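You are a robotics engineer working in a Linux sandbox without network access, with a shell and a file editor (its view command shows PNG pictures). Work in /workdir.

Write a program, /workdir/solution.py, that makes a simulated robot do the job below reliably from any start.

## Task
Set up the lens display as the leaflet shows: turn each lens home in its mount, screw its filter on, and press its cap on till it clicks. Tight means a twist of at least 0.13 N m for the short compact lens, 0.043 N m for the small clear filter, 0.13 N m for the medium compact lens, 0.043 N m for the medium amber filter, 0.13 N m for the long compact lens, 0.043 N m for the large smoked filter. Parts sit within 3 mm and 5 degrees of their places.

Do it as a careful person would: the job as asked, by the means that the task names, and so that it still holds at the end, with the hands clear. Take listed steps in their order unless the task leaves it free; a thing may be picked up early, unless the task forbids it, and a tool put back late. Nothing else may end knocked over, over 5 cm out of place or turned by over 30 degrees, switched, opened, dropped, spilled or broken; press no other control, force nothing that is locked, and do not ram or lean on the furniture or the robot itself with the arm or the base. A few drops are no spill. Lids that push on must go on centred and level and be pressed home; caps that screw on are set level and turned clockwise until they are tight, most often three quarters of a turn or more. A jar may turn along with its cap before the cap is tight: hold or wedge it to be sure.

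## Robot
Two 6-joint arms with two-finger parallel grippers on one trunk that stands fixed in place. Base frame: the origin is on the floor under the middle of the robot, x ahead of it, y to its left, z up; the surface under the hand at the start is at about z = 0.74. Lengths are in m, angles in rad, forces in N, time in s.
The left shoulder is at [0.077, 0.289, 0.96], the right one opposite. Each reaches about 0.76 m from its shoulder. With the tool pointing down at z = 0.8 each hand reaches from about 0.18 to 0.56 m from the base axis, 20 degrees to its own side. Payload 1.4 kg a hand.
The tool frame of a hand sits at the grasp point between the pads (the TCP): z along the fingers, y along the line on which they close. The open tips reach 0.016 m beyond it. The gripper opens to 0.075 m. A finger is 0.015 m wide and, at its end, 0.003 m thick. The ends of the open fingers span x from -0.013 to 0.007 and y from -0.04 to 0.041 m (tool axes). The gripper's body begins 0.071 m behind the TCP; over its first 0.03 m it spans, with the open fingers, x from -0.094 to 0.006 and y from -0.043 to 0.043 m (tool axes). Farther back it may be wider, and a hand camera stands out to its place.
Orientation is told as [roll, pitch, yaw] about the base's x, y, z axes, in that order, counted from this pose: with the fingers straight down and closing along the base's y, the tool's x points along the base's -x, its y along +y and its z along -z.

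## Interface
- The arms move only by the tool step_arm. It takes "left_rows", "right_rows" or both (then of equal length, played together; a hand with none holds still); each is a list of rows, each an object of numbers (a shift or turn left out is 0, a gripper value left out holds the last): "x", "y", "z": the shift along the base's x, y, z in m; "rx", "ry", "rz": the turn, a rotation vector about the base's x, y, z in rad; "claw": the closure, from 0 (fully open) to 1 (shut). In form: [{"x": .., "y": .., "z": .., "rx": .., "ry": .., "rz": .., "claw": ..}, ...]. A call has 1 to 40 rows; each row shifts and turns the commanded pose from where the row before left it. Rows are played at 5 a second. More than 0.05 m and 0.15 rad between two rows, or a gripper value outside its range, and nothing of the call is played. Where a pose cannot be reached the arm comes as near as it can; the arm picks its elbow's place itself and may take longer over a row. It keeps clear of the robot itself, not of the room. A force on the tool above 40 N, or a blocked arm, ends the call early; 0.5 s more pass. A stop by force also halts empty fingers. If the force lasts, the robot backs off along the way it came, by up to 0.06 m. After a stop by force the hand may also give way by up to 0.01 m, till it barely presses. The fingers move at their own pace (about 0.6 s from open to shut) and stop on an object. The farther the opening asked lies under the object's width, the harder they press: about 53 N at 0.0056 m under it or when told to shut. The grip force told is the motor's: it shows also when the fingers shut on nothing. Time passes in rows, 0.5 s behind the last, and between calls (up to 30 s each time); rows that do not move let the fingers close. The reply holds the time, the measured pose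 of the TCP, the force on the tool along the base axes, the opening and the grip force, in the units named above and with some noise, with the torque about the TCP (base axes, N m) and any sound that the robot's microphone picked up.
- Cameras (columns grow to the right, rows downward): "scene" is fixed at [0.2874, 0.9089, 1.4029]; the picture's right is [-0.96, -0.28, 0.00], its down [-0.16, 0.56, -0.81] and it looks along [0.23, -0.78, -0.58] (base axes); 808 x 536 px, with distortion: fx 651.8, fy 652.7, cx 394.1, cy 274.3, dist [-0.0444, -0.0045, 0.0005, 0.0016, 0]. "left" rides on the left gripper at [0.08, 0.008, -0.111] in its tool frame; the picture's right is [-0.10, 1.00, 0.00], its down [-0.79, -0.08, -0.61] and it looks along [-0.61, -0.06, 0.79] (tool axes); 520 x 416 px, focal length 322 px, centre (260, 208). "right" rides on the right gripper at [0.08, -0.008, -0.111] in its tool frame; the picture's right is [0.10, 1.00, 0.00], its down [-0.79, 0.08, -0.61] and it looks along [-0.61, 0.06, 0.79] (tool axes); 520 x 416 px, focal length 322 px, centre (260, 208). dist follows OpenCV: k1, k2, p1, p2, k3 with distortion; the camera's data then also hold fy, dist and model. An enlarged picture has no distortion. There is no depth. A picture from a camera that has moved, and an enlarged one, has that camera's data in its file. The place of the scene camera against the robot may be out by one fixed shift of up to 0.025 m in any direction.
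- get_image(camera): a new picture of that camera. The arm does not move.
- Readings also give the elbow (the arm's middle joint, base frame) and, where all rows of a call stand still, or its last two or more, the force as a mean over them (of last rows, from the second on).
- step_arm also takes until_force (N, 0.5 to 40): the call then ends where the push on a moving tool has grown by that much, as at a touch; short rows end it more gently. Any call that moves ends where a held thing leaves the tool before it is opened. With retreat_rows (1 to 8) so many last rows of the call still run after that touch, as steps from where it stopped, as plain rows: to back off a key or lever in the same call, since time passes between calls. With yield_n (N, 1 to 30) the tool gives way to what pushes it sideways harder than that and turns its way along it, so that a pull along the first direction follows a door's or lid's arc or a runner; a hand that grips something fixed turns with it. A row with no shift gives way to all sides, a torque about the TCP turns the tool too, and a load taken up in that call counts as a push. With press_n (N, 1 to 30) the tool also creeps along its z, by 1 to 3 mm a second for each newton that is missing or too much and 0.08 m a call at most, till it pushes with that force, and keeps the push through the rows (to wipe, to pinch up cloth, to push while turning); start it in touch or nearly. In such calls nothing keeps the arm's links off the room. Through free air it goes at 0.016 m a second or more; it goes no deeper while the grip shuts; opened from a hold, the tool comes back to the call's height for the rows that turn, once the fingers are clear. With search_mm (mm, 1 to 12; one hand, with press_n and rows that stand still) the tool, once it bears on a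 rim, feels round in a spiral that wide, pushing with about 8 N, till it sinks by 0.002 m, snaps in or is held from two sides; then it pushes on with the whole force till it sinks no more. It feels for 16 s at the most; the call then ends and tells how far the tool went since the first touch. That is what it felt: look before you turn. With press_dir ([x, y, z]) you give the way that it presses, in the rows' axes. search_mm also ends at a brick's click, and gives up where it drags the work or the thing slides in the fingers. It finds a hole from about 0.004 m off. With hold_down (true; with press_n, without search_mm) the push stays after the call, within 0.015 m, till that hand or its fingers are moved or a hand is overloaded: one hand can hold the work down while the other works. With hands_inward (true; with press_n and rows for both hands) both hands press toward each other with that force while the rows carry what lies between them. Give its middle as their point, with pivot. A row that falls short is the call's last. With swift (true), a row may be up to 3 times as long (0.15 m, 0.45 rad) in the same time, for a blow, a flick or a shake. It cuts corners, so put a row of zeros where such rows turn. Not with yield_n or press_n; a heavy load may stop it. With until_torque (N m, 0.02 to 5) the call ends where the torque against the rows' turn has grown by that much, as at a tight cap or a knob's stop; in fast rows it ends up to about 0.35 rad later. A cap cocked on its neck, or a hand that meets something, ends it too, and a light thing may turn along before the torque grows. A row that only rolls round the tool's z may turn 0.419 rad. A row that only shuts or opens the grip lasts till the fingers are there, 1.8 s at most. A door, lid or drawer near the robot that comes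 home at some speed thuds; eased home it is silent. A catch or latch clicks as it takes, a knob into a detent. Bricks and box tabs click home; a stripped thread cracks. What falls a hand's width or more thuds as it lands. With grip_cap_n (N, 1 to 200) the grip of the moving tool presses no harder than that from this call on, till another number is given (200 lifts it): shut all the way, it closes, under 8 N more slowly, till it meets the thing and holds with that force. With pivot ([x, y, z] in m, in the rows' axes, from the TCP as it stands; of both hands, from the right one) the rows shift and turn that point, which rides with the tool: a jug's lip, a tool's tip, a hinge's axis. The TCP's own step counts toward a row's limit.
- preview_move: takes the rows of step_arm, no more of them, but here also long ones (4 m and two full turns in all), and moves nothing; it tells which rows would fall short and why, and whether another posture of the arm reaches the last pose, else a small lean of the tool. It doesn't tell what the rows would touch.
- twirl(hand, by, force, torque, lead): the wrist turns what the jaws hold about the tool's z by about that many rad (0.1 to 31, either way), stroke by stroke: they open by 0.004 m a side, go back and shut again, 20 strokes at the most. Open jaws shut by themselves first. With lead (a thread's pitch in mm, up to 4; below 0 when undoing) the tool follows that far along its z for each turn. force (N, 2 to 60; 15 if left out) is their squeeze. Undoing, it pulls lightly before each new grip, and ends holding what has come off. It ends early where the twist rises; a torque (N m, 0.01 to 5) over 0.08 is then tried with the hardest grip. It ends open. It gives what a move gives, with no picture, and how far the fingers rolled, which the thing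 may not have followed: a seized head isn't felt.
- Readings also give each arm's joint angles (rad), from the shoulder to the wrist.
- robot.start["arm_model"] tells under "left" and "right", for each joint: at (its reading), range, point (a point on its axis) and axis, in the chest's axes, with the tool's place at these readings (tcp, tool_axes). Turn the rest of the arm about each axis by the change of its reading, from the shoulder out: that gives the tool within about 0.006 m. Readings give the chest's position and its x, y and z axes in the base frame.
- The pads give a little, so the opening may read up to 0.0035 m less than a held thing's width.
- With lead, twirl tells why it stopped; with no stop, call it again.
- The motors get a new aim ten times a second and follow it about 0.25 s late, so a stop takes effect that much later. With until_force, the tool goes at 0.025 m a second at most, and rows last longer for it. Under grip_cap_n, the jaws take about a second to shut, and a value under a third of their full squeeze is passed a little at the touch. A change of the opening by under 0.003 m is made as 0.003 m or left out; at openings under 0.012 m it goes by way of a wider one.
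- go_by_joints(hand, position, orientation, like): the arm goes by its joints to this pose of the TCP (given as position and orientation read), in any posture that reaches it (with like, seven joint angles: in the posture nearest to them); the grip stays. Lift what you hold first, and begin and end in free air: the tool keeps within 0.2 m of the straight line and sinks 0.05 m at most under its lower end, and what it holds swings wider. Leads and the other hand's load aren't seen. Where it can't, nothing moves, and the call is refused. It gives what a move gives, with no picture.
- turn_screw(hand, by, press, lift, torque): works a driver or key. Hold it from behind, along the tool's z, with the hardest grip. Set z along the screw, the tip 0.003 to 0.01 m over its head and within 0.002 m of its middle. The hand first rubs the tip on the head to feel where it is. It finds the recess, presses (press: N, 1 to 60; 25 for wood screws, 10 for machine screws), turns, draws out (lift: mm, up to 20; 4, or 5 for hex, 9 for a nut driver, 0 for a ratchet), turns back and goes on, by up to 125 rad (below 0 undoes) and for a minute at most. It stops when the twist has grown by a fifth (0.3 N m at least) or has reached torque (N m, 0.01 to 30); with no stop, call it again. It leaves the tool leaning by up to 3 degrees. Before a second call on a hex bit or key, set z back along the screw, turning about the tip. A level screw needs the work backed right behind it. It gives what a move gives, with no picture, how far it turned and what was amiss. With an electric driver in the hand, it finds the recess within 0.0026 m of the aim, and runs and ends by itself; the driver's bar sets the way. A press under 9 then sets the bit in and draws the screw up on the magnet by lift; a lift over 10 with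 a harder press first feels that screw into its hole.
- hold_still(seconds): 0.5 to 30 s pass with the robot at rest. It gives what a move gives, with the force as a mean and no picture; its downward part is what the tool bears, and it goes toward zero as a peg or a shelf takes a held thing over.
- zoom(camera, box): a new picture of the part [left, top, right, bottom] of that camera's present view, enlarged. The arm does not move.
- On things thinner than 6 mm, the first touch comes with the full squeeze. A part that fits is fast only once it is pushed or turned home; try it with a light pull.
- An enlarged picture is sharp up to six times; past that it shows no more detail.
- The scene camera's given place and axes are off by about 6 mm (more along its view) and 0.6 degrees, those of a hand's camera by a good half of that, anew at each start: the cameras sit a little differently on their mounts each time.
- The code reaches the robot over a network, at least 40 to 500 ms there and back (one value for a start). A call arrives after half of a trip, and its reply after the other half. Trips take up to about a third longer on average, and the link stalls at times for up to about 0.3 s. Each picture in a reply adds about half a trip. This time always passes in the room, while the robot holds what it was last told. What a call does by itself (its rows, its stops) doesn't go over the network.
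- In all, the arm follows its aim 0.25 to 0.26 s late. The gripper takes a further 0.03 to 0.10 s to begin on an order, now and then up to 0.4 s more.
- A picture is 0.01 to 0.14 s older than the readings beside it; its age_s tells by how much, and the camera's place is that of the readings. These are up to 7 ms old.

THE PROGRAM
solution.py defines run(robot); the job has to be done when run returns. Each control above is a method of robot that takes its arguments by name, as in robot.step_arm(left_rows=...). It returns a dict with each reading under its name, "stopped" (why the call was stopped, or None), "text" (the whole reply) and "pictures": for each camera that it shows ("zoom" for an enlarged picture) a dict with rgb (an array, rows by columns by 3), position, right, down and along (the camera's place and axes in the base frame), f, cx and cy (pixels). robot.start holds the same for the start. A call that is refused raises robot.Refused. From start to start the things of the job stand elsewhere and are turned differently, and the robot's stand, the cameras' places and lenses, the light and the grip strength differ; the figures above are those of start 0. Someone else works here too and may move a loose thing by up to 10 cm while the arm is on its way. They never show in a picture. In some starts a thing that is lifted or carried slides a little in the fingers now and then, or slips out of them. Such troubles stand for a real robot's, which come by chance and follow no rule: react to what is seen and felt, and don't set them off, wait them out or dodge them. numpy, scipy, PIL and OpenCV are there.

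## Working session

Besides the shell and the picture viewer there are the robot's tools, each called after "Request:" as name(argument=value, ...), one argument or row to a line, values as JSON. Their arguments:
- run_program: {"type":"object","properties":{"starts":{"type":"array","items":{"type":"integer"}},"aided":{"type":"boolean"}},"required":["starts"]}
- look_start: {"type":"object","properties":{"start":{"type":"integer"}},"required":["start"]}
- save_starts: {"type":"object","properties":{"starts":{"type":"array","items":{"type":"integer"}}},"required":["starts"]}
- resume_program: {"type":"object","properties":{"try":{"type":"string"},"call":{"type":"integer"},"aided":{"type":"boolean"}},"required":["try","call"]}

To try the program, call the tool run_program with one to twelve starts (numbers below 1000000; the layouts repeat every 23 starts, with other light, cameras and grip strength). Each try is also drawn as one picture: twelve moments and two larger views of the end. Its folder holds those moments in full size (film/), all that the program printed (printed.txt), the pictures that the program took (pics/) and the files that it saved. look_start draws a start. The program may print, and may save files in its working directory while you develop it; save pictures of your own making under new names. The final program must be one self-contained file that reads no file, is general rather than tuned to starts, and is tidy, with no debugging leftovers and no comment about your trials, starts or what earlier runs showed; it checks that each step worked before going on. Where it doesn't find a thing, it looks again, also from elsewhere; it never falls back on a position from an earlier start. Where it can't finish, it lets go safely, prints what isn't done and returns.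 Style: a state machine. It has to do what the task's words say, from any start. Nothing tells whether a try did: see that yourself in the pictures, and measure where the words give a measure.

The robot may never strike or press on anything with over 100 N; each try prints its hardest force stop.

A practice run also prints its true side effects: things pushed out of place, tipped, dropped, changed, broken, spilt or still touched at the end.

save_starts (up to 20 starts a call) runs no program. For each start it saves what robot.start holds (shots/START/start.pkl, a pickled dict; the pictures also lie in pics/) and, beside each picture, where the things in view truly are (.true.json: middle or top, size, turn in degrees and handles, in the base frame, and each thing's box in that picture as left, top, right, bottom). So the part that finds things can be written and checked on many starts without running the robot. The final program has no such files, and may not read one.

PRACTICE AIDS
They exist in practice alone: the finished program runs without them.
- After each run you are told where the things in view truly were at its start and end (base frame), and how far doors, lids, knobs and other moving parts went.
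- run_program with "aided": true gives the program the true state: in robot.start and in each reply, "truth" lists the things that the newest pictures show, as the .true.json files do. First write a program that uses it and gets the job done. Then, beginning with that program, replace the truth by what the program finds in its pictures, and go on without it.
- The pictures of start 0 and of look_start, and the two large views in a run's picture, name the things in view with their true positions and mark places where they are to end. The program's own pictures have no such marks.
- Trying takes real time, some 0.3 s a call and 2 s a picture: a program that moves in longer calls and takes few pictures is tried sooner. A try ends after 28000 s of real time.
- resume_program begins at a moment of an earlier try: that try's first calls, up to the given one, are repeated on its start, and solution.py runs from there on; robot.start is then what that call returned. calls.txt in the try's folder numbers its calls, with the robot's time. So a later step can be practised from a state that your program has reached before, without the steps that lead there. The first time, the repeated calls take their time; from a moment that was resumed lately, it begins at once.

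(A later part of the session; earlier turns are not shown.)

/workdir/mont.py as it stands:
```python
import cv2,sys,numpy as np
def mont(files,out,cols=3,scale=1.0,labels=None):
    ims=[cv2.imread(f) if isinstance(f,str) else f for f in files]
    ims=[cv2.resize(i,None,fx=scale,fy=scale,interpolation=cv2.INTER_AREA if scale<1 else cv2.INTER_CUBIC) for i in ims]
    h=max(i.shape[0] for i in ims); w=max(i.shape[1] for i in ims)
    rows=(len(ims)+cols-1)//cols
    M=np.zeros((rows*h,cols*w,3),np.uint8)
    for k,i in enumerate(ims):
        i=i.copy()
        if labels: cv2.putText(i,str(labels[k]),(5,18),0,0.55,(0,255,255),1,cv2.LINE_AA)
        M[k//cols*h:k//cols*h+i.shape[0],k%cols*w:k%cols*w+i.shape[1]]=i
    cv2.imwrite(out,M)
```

View /workdir/v/a.png

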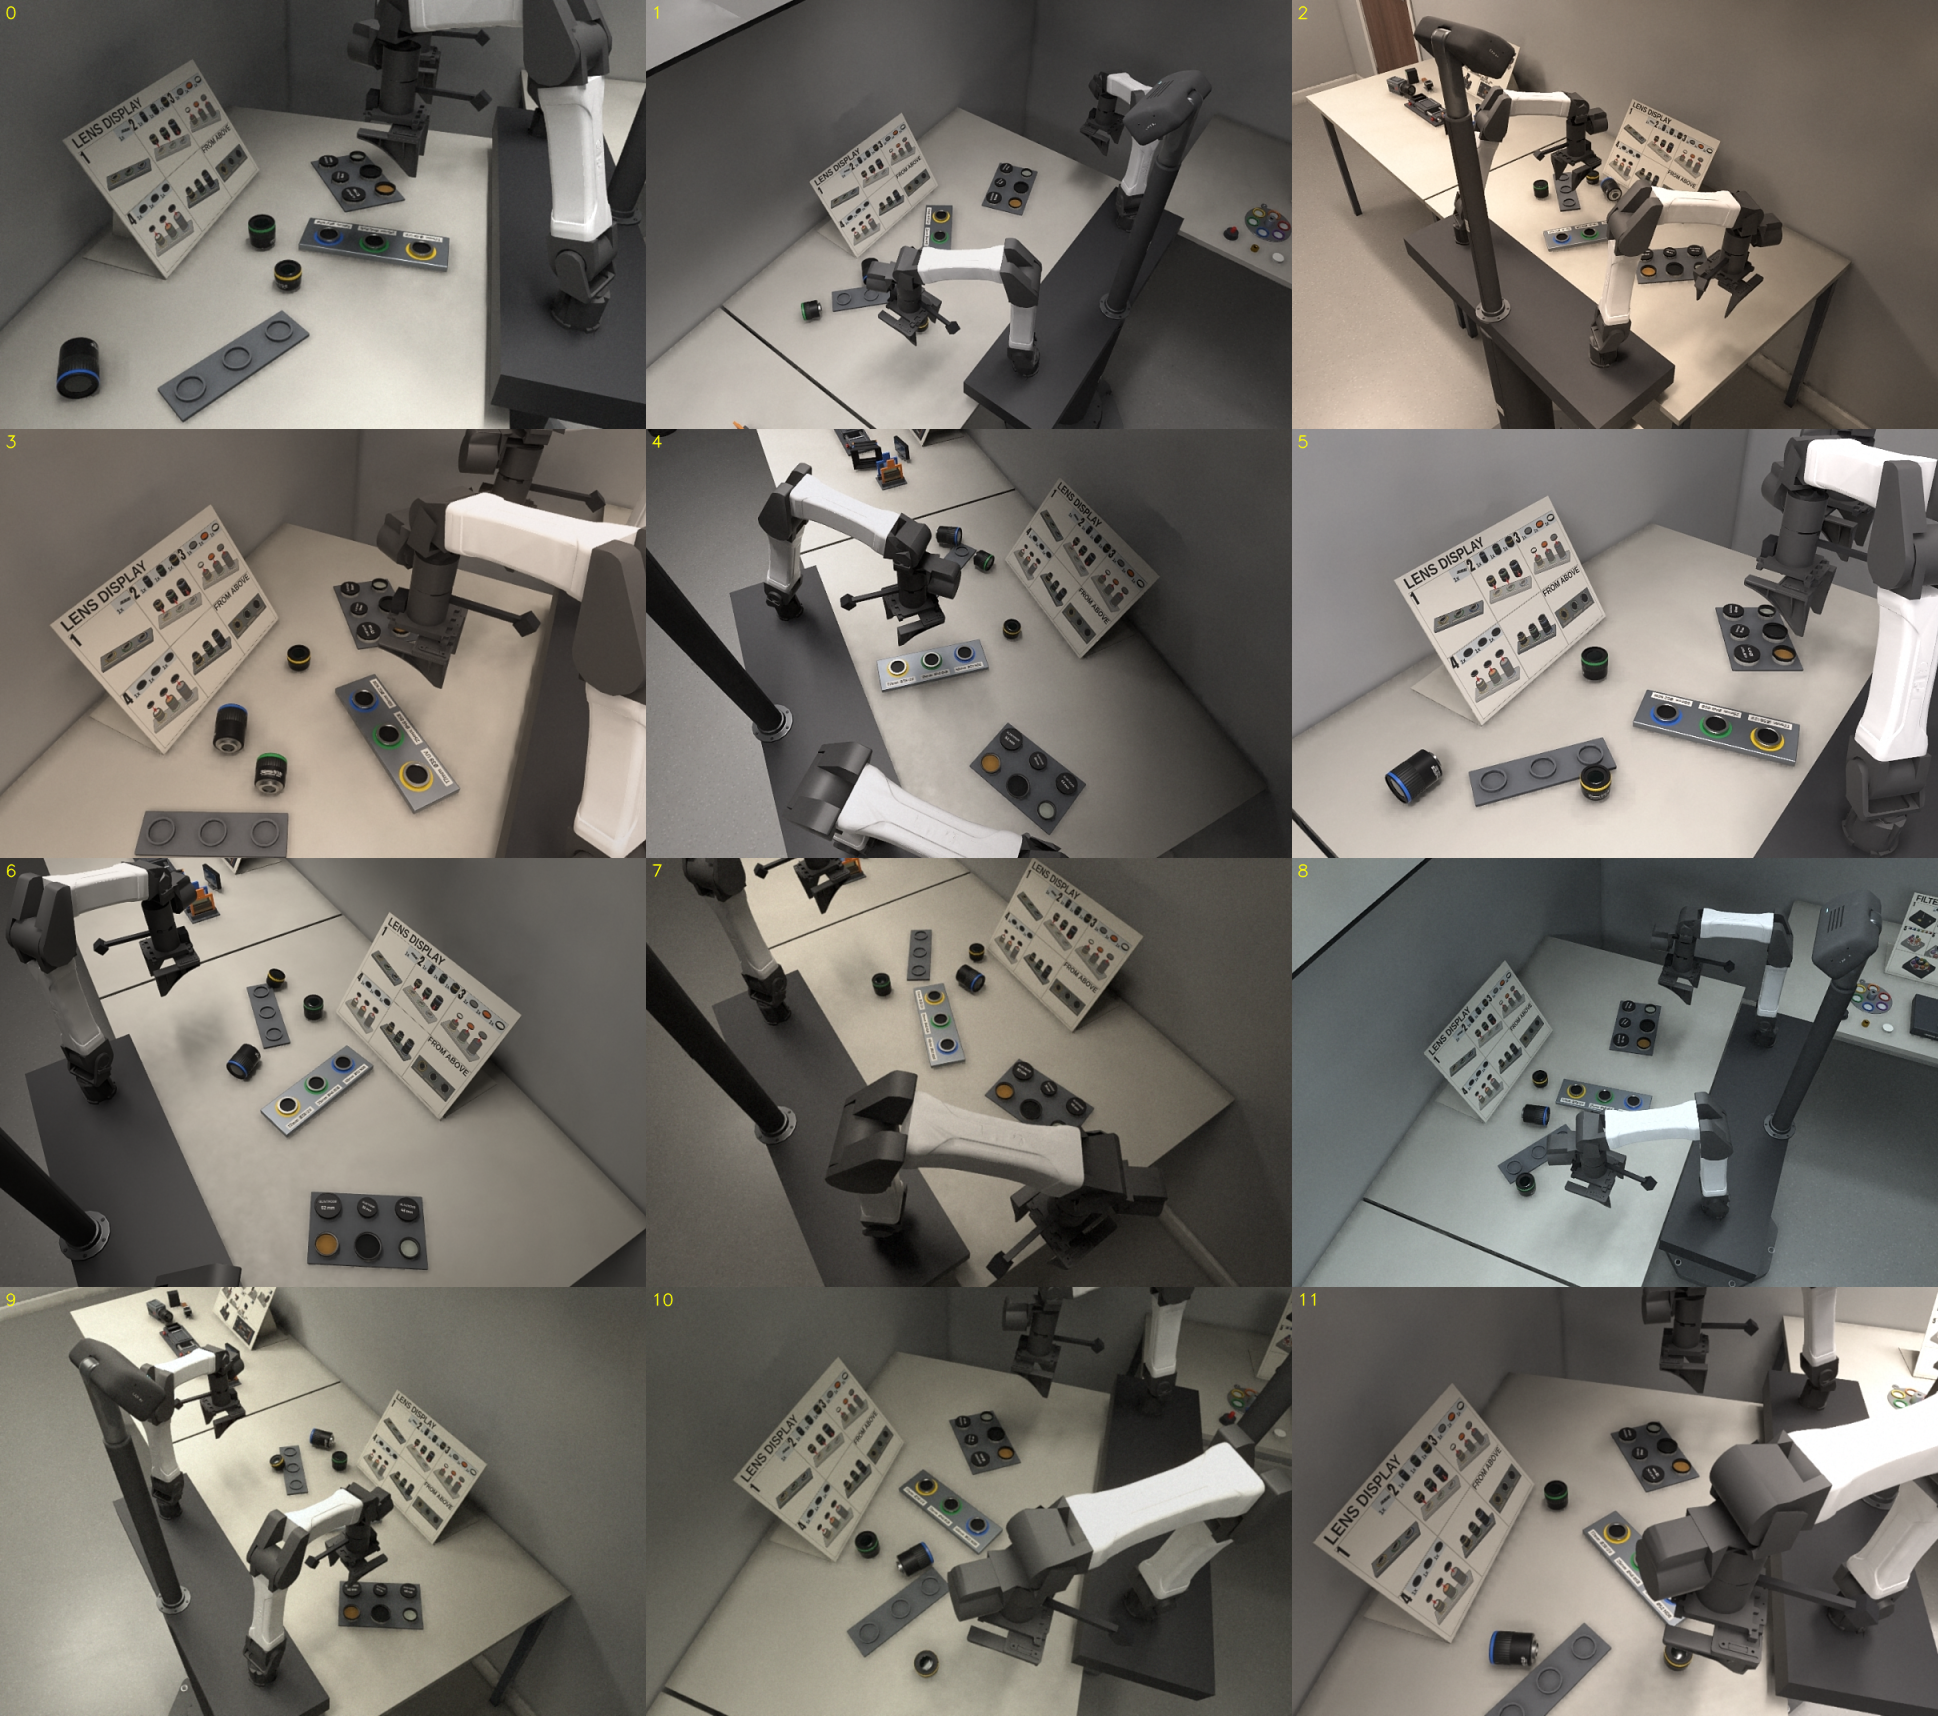

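View /workdir/v/b.png

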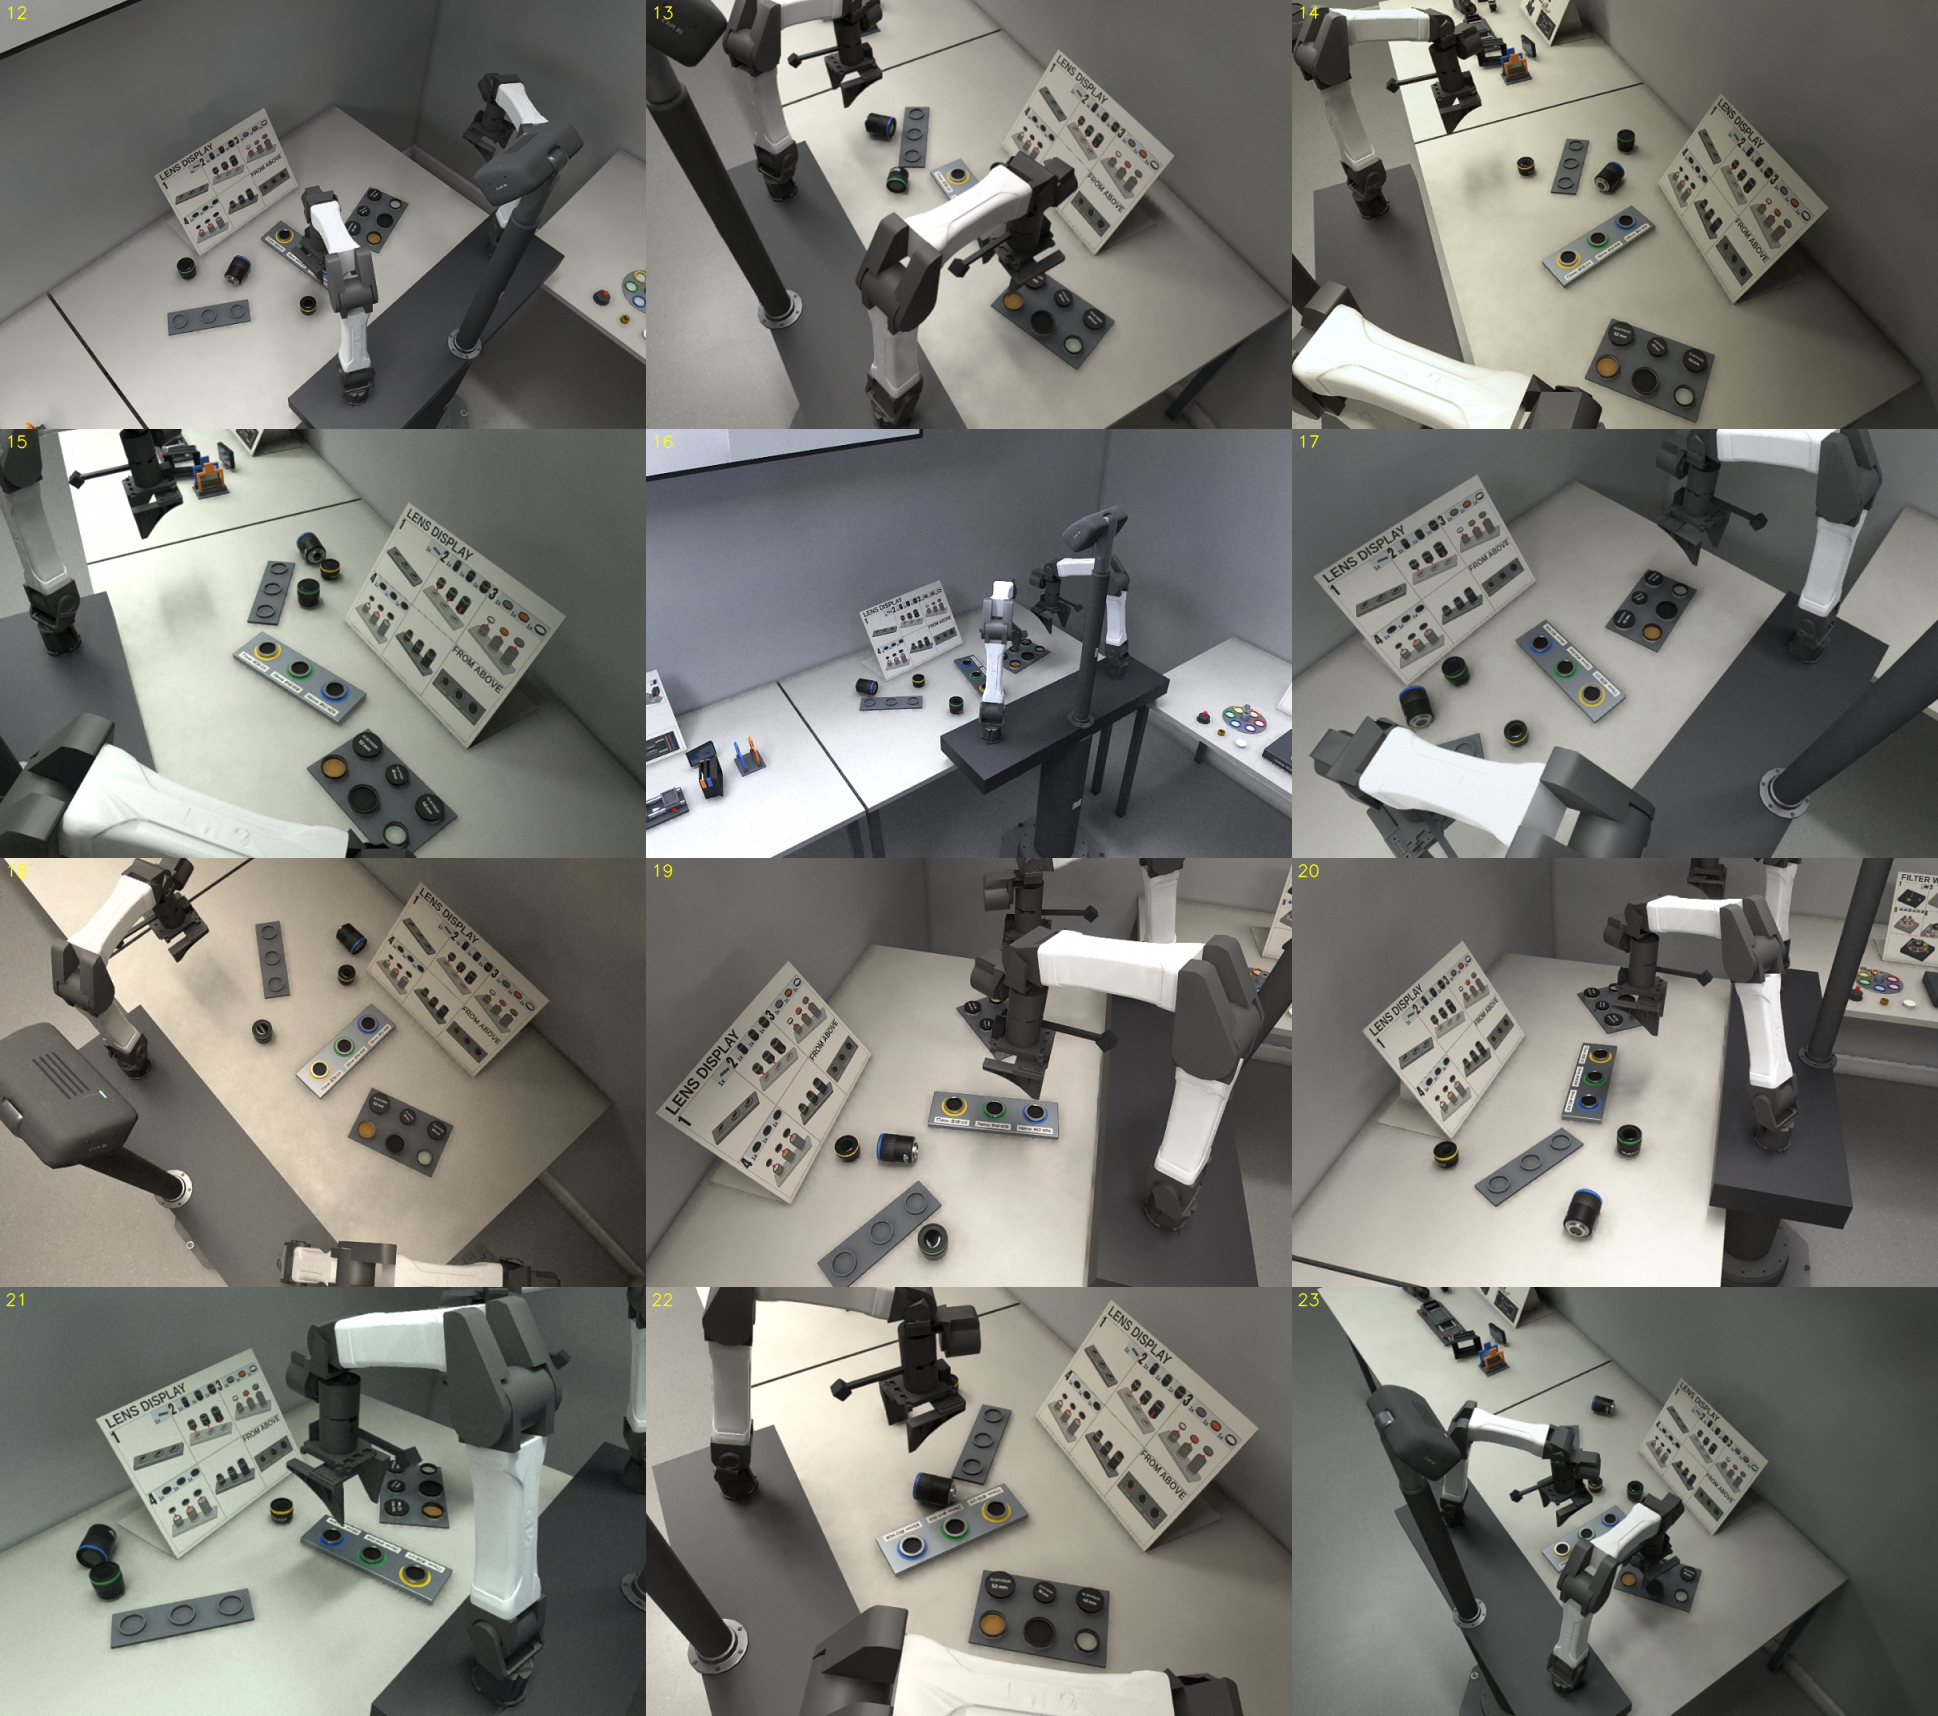

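```bash
cd /workdir; cat > solution.py <<'E'
import numpy as np, cv2, json
def run(robot):
    for t in robot.start['truth']: print(t)
    r=robot.zoom(camera='scene',box=[70,70,340,350])
    print(r['text']); print({k:(v if k!='rgb' else v.shape) for k,v in r['pictures']['zoom'].items()})
    print(r.keys())
    for box in ([70,160,200,290],[140,70,280,200],[150,200,310,340],[370,240,570,370],[380,180,510,270],[300,260,400,370],[50,410,150,510]):
        r=robot.zoom(camera='scene',box=box)
        print({k:(v if k!='rgb' else v.shape) for k,v in r['pictures']['zoom'].items()}, r.get('clock'))
    for box in ([170,0,330,130],[200,80,320,180],[280,240,360,320],[0,130,170,280]):
        r=robot.zoom(camera='left',box=box)
        print({k:(v if k!='rgb' else v.shape) for k,v in r['pictures']['zoom'].items()}, r.get('clock'))
    r=robot.step_arm(left_rows=[{'z':0.02}])
    print(r['text']); print(r.keys(), r['pictures'].keys())
    r=robot.get_image(camera='left')
    print(r['text']); print(r.keys(), r['pictures'].keys())
    r=robot.preview_move(left_rows=[{'x':0.5,'z':-0.18}])
    print(r)
    r=robot.hold_still(seconds=1)
    print(r['text']); print(r.keys(), r['pictures'].keys())
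    print([m for m in dir(robot)])
E
```

```text
(no output)
```

Request:
run_program(
  starts=[0],
  aided=true,
)

```text
start 0: the program ran to its end; ended at 8 s after 16 calls; force stops 0; side effects: none; picture: runs/003_start0/film.png
truly, at the start (base frame, m): lens display rail middle [0.382, 0.076, 0.752], turned 2.0 degrees; short compact lens middle [0.513, 0.229, 0.76], turned 151.0 degrees; small clear filter middle [0.485, -0.248, 0.759], turned -85.0 degrees; small pinch cap middle [0.503, -0.138, 0.759], turned -80.0 degrees; medium compact lens middle [0.601, 0.127, 0.767], turned -83.0 degrees; medium amber filter middle [0.393, -0.117, 0.759], turned -65.0 degrees; medium pinch cap middle [0.549, -0.203, 0.759], turned -66.0 degrees; long compact lens middle [0.75, 0.514, 0.769], turned -56.0 degrees; large smoked filter middle [0.439, -0.182, 0.759], turned -45.0 degrees; large pinch cap middle [0.457, -0.072, 0.759], turned -52.0 degrees; filter board middle [0.471, -0.16, 0.747], turned -55.0 degrees; lens holder middle [0.535, 0.42, 0.747], turned -122.0 degrees
truly, at the end (base frame, m): lens display rail middle [0.382, 0.076, 0.752], turned 2.0 degrees; short compact lens middle [0.513, 0.229, 0.76], turned 151.0 degrees; small clear filter middle [0.485, -0.248, 0.759], turned -85.0 degrees; small pinch cap middle [0.503, -0.138, 0.759], turned -80.0 degrees; medium compact lens middle [0.601, 0.127, 0.767], turned -83.0 degrees; medium amber filter middle [0.393, -0.117, 0.759], turned -65.0 degrees; medium pinch cap middle [0.549, -0.203, 0.759], turned -66.0 degrees; long compact lens middle [0.75, 0.514, 0.769], turned -56.0 degrees; large smoked filter middle [0.439, -0.182, 0.759], turned -45.0 degrees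; large pinch cap middle [0.457, -0.072, 0.759], turned -52.0 degrees; filter board middle [0.471, -0.16, 0.747], turned -55.0 degrees
'foot_top_z': [0.754, 0.763]}, {'name': 'medium pinch cap', 'centre': [0.549, -0.203, 0.759], 'size': [0.049, 0.049, 0.009], 'yaw': -66.0, 'tilt': 0, 'foot_top_z': [0.754, 0.763]}, {'name': 'long compact lens', 'centre': [0.75, 0.514, 0.769], 'size': [0.058, 0.058, 0.078], 'yaw': -56.0, 'tilt': 90, 'foot_top_z': [0.74, 0.798]}, {'name': 'large smoked filter', 'centre': [0.439, -0.182, 0.759], 'size': [0.055, 0.055, 0.01], 'yaw': -45.0, 'tilt': 0, 'foot_top_z': [0.754, 0.763]}, {'name': 'large pinch cap', 'centre': [0.457, -0.072, 0.759], 'size': [0.055, 0.055, 0.009], 'yaw': -52.0, 'tilt': 0, 'foot_top_z': [0.754, 0.763]}, {'name': 'filter board', 'centre': [0.471, -0.16, 0.747], 'size': [0.232, 0.148, 0.014], 'yaw': -55.0, 'tilt': 0, 'foot_top_z': [0.74, 0.754]}], 'pictures': {}}
clock: 7.5
left_position: [0.3195, 0.0917, 0.9787]
left_orientation: [-0.009, 0.0, -0.005]
left_ft_force: [-0.2, 0.2, -0.7]
left_mean force: [-0.26, 0.11, -0.52]
left_wrist_torque: [0.0, 0.0, -0.01]
left_finger_gap: 0.075
left_grasp_force: 0.0
left_joint angles: [0.599, 0.368, 0.0, 1.393, 1.375, 1.564, 0.593]
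left_elbow: [0.1549, 0.2349, 1.2059]
right_position: [0.3255, -0.2228, 0.9606]
right_orientation: [0.01, -0.002, 0.002]
right_ft_force: [-0.3, 0.1, -0.3]
right_mean force: [0.12, 0.07, 0.02]
right_wrist_torque: [-0.02, -0.01, 0.02]
right_finger_gap: 0.075
right_grasp_force: 0.1
right_joint angles: [0.241, 0.176, 0.0, 1.709, 1.251, 1.562, 0.239]
right_elbow: [0.1252, -0.284, 1.2199]
chest position: [0.0, -0.0001, 0.9598]
chest axes: [[1.0, 0.0, 0.0], [0.0, 1.0, 0.0], [0.0, 0.0, 1.0]]
dict_keys(['stopped', 'text', 'clock', 'left_position', 'left_orientation', 'left_ft_force', 'left_mean force', 'left_wrist_torque', 'left_finger_gap', 'left_grasp_force', 'left_joint angles', 'left_elbow', 'right_position', 'right_orientation', 'right_ft_force', 'right_mean force', 'right_wrist_torque', 'right_finger_gap', 'right_grasp_force', 'right_joint angles', 'right_elbow', 'chest position', 'chest axes', 'truth', 'pictures']) dict_keys([])
['Refused', '__class__', '__delattr__', '__dict__', '__dir__', '__doc__', '__eq__', '__firstlineno__', '__format__', '__ge__', '__getattr__', '__getattribute__', '__getstate__', '__gt__', '__hash__', '__init__', '__init_subclass__', '__le__', '__lt__', '__module__', '__ne__', '__new__', '__reduce__', '__reduce_ex__', '__repr__', '__setattr__', '__sizeof__', '__static_attributes__', '__str__', '__subclasshook__', '__weakref__', '_answer', '_n', 'start']
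```

```bash
cd /workdir; ls -R runs/003_start0; cut -c1-420 runs/003_start0/printed.txt | sed -n 13,120p | grep -v '^right_\|^chest'; cat runs/003_start0/calls.txt
```

```text
runs/003_start0:
calls.txt
film
film.png
pics
printed.txt
solution.py

runs/003_start0/film:
00_0s.png
01_0s.png
02_0s.png
03_5s.png
04_5s.png
05_5s.png
06_5s.png
07_5s.png
08_5s.png
09_8s.png
10_8s.png
11_8s.png

runs/003_start0/pics:
000_left.json
000_left.png
000_right.json
000_right.png
000_scene.json
000_scene.png
001_zoom.json
001_zoom.png
002_zoom.json
002_zoom.png
003_zoom.json
003_zoom.png
004_zoom.json
004_zoom.png
005_zoom.json
005_zoom.png
006_zoom.json
006_zoom.png
007_zoom.json
007_zoom.png
008_zoom.json
008_zoom.png
009_zoom.json
009_zoom.png
010_zoom.json
010_zoom.png
011_zoom.json
011_zoom.png
012_zoom.json
012_zoom.png
015_left.json
015_left.png
1.89 times; it has an f, cx and cy of its own
{'position': array([0.2874, 0.9089, 1.4029]), 'right': array([-0.9609, -0.2771,  0.    ]), 'down': array([-0.1609,  0.5579, -0.8142]), 'along': array([ 0.2256, -0.7823, -0.5806]), 'f': 1234.1, 'cx': 768.1, 'cy': 393.6, 'age_s': 0.086, 'rgb': (539, 808, 3)}
dict_keys(['stopped', 'text', '1.89 times; it has an f, cx and cy of its own', 'truth', 'pictures'])
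{'position': array([0.2874, 0.9089, 1.4029]), 'right': array([-0.9609, -0.2771,  0.    ]), 'down': array([-0.1609,  0.5579, -0.8142]), 'along': array([ 0.2256, -0.7823, -0.5806]), 'f': 2665.8, 'cx': 1476.4, 'cy': 474.0, 'age_s': 0.102, 'rgb': (539, 808, 3)} None
{'position': array([0.2874, 0.9089, 1.4029]), 'right': array([-0.9609, -0.2771,  0.    ]), 'down': array([-0.1609,  0.5579, -0.8142]), 'along': array([ 0.2256, -0.7823, -0.5806]), 'f': 2650.5, 'cx': 1160.6, 'cy': 841.2, 'age_s': 0.073, 'rgb': (539, 808, 3)} None
{'position': array([0.2874, 0.9089, 1.4029]), 'right': array([-0.9609, -0.2771,  0.    ]), 'down': array([-0.1609,  0.5579, -0.8142]), 'along': array([ 0.2256, -0.7823, -0.5806]), 'f': 2491.8, 'cx': 1035.6, 'cy': 286.0, 'age_s': 0.109, 'rgb': (539, 808, 3)} None
{'position': array([0.2874, 0.9089, 1.4029]), 'right': array([-0.9609, -0.2771,  0.    ]), 'down': array([-0.1609,  0.5579, -0.8142]), 'along': array([ 0.2256, -0.7823, -0.5806]), 'f': 2627.1, 'cx': 97.1, 'cy': 145.3, 'age_s': 0.08, 'rgb': (539, 808, 3)} None
{'position': array([0.2874, 0.9089, 1.4029]), 'right': array([-0.9609, -0.2771,  0.    ]), 'down': array([-0.1609,  0.5579, -0.8142]), 'along': array([ 0.2256, -0.7823, -0.5806]), 'f': 3900.0, 'cx': 99.0, 'cy': 564.3, 'age_s': 0.126, 'rgb': (539, 808, 3)} None
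{'position': array([0.2874, 0.9089, 1.4029]), 'right': array([-0.9609, -0.2771,  0.    ]), 'down': array([-0.1609,  0.5579, -0.8142]), 'along': array([ 0.2256, -0.7823, -0.5806]), 'f': 3188.8, 'cx': 620.2, 'cy': 70.0, 'age_s': 0.087, 'rgb': (539, 808, 3)} None
{'position': array([0.2874, 0.9089, 1.4029]), 'right': array([-0.9609, -0.2771,  0.    ]), 'down': array([-0.1609,  0.5579, -0.8142]), 'along': array([ 0.2256, -0.7823, -0.5806]), 'f': 3391.4, 'cx': 1961.3, 'cy': -711.7, 'age_s': 0.103, 'rgb': (539, 808, 3)} None
{'position': array([0.2411, 0.1011, 1.0719]), 'right': array([ 0.1005,  0.9949, -0.012 ]), 'down': array([ 0.7848, -0.0718,  0.6156]), 'along': array([ 0.6116, -0.0714, -0.788 ]), 'f': 1031.9, 'cx': 292.0, 'cy': 665.6, 'age_s': 0.022, 'rgb': (416, 520, 3)} None
{'position': array([0.2411, 0.1011, 1.0719]), 'right': array([ 0.1005,  0.9949, -0.012 ]), 'down': array([ 0.7848, -0.0718,  0.6156]), 'along': array([ 0.6116, -0.0714, -0.788 ]), 'f': 1341.5, 'cx': 260.0, 'cy': 532.5, 'age_s': 0.038, 'rgb': (416, 520, 3)} None
{'position': array([0.2411, 0.1011, 1.0719]), 'right': array([ 0.1005,  0.9949, -0.012 ]), 'down': array([ 0.7848, -0.0718,  0.6156]), 'along': array([ 0.6116, -0.0714, -0.788 ]), 'f': 1676.8, 'cx': -52.0, 'cy': -166.4, 'age_s': 0.019, 'rgb': (416, 520, 3)} None
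{'position': array([0.2411, 0.1011, 1.0719]), 'right': array([ 0.1005,  0.9949, -0.012 ]), 'down': array([ 0.7848, -0.0718,  0.6156]), 'along': array([ 0.6116, -0.0714, -0.788 ]), 'f': 894.3, 'cx': 721.1, 'cy': 216.3, 'age_s': 0.035, 'rgb': (416, 520, 3)} None
clock: 5.2
left_position: [0.3193, 0.0919, 0.9787]
left_orientation: [-0.009, 0.0, -0.005]
left_ft_force: [0.2, 0.2, 0.6]
left_wrist_torque: [0.01, -0.02, 0.02]
left_finger_gap: 0.075
left_grasp_force: 0.0
left_joint angles: [0.599, 0.368, 0.0, 1.393, 1.377, 1.564, 0.593]
left_elbow: [0.1549, 0.2349, 1.2059]
left joints allow a turn about the tool's z of: [2.793, -1.396]
dict_keys(['stopped', 'text', 'clock', 'left_position', 'left_orientation', 'left_ft_force', 'left_wrist_torque', 'left_finger_gap', 'left_grasp_force', 'left_joint angles', 'left_elbow', 'right_position', 'right_orientation', 'right_ft_force', 'right_wrist_torque', 'right_finger_gap', 'right_grasp_force', 'right_joint angles', 'right_elbow', "left joints allow a turn about the tool's z of", 'chest position', 'chest 
taken
dict_keys(['stopped', 'text', 'taken', 'truth', 'pictures']) dict_keys(['left'])
{'stopped': None, 'text': 'left hand would fall short: row 1 (row 1: joint 4 at its end (1 is at the shoulder); short by 0.398 m and 0.0 rad; no clear posture reaches the last pose from here)', 'left hand would fall short': 'row 1 (row 1: joint 4 at its end (1 is at the shoulder); short by 0.398 m and 0.0 rad; no clear posture reaches the last pose from here)', 'truth': [{'name': 'lens display rail', 'centre': [0.382
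clock: 7.5
left_position: [0.3195, 0.0917, 0.9787]
left_orientation: [-0.009, 0.0, -0.005]
left_ft_force: [-0.2, 0.2, -0.7]
left_mean force: [-0.26, 0.11, -0.52]
left_wrist_torque: [0.0, 0.0, -0.01]
left_finger_gap: 0.075
left_grasp_force: 0.0
left_joint angles: [0.599, 0.368, 0.0, 1.393, 1.375, 1.564, 0.593]
left_elbow: [0.1549, 0.2349, 1.2059]
dict_keys(['stopped', 'text', 'clock', 'left_position', 'left_orientation', 'left_ft_force', 'left_mean force', 'left_wrist_torque', 'left_finger_gap', 'left_grasp_force', 'left_joint angles', 'left_elbow', 'right_position', 'right_orientation', 'right_ft_force', 'right_mean force', 'right_wrist_torque', 'right_finger_gap', 'right_grasp_force', 'right_joint angles', 'right_elbow', 'chest position', 'chest axes', 'tru
['Refused', '__class__', '__delattr__', '__dict__', '__dir__', '__doc__', '__eq__', '__firstlineno__', '__format__', '__ge__', '__getattr__', '__getattribute__', '__getstate__', '__gt__', '__hash__', '__init__', '__init_subclass__', '__le__', '__lt__', '__module__', '__ne__', '__new__', '__reduce__', '__reduce_ex__', '__repr__', '__setattr__', '__sizeof__', '__static_attributes__', '__str__', '__subclasshook__', '__w
1 0.1 s zoom
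2 0.5 s zoom
3 0.9 s zoom
4 1.2 s zoom
5 1.6 s zoom
6 2.0 s zoom
7 2.4 s zoom
8 2.7 s zoom
9 3.0 s zoom
10 3.4 s zoom
11 3.8 s zoom
12 4.1 s zoom
13 5.2 s step_arm
14 5.4 s get_image
15 5.8 s preview_move
16 7.5 s hold_still
```

```bash
cd /workdir; python3 -c "
from mont import *
d='runs/003_start0/pics/'
mont([d+f'{i:03d}_zoom.png' for i in (1,2,3,4)],'v/a.png',2,1.0)
mont([d+f'{i:03d}_zoom.png' for i in (5,6,7,8)],'v/b.png',2,1.0)
mont([d+f'{i:03d}_zoom.png' for i in (9,10,11,12)],'v/c.png',2,1.0)
"
```

```text
(no output)
```

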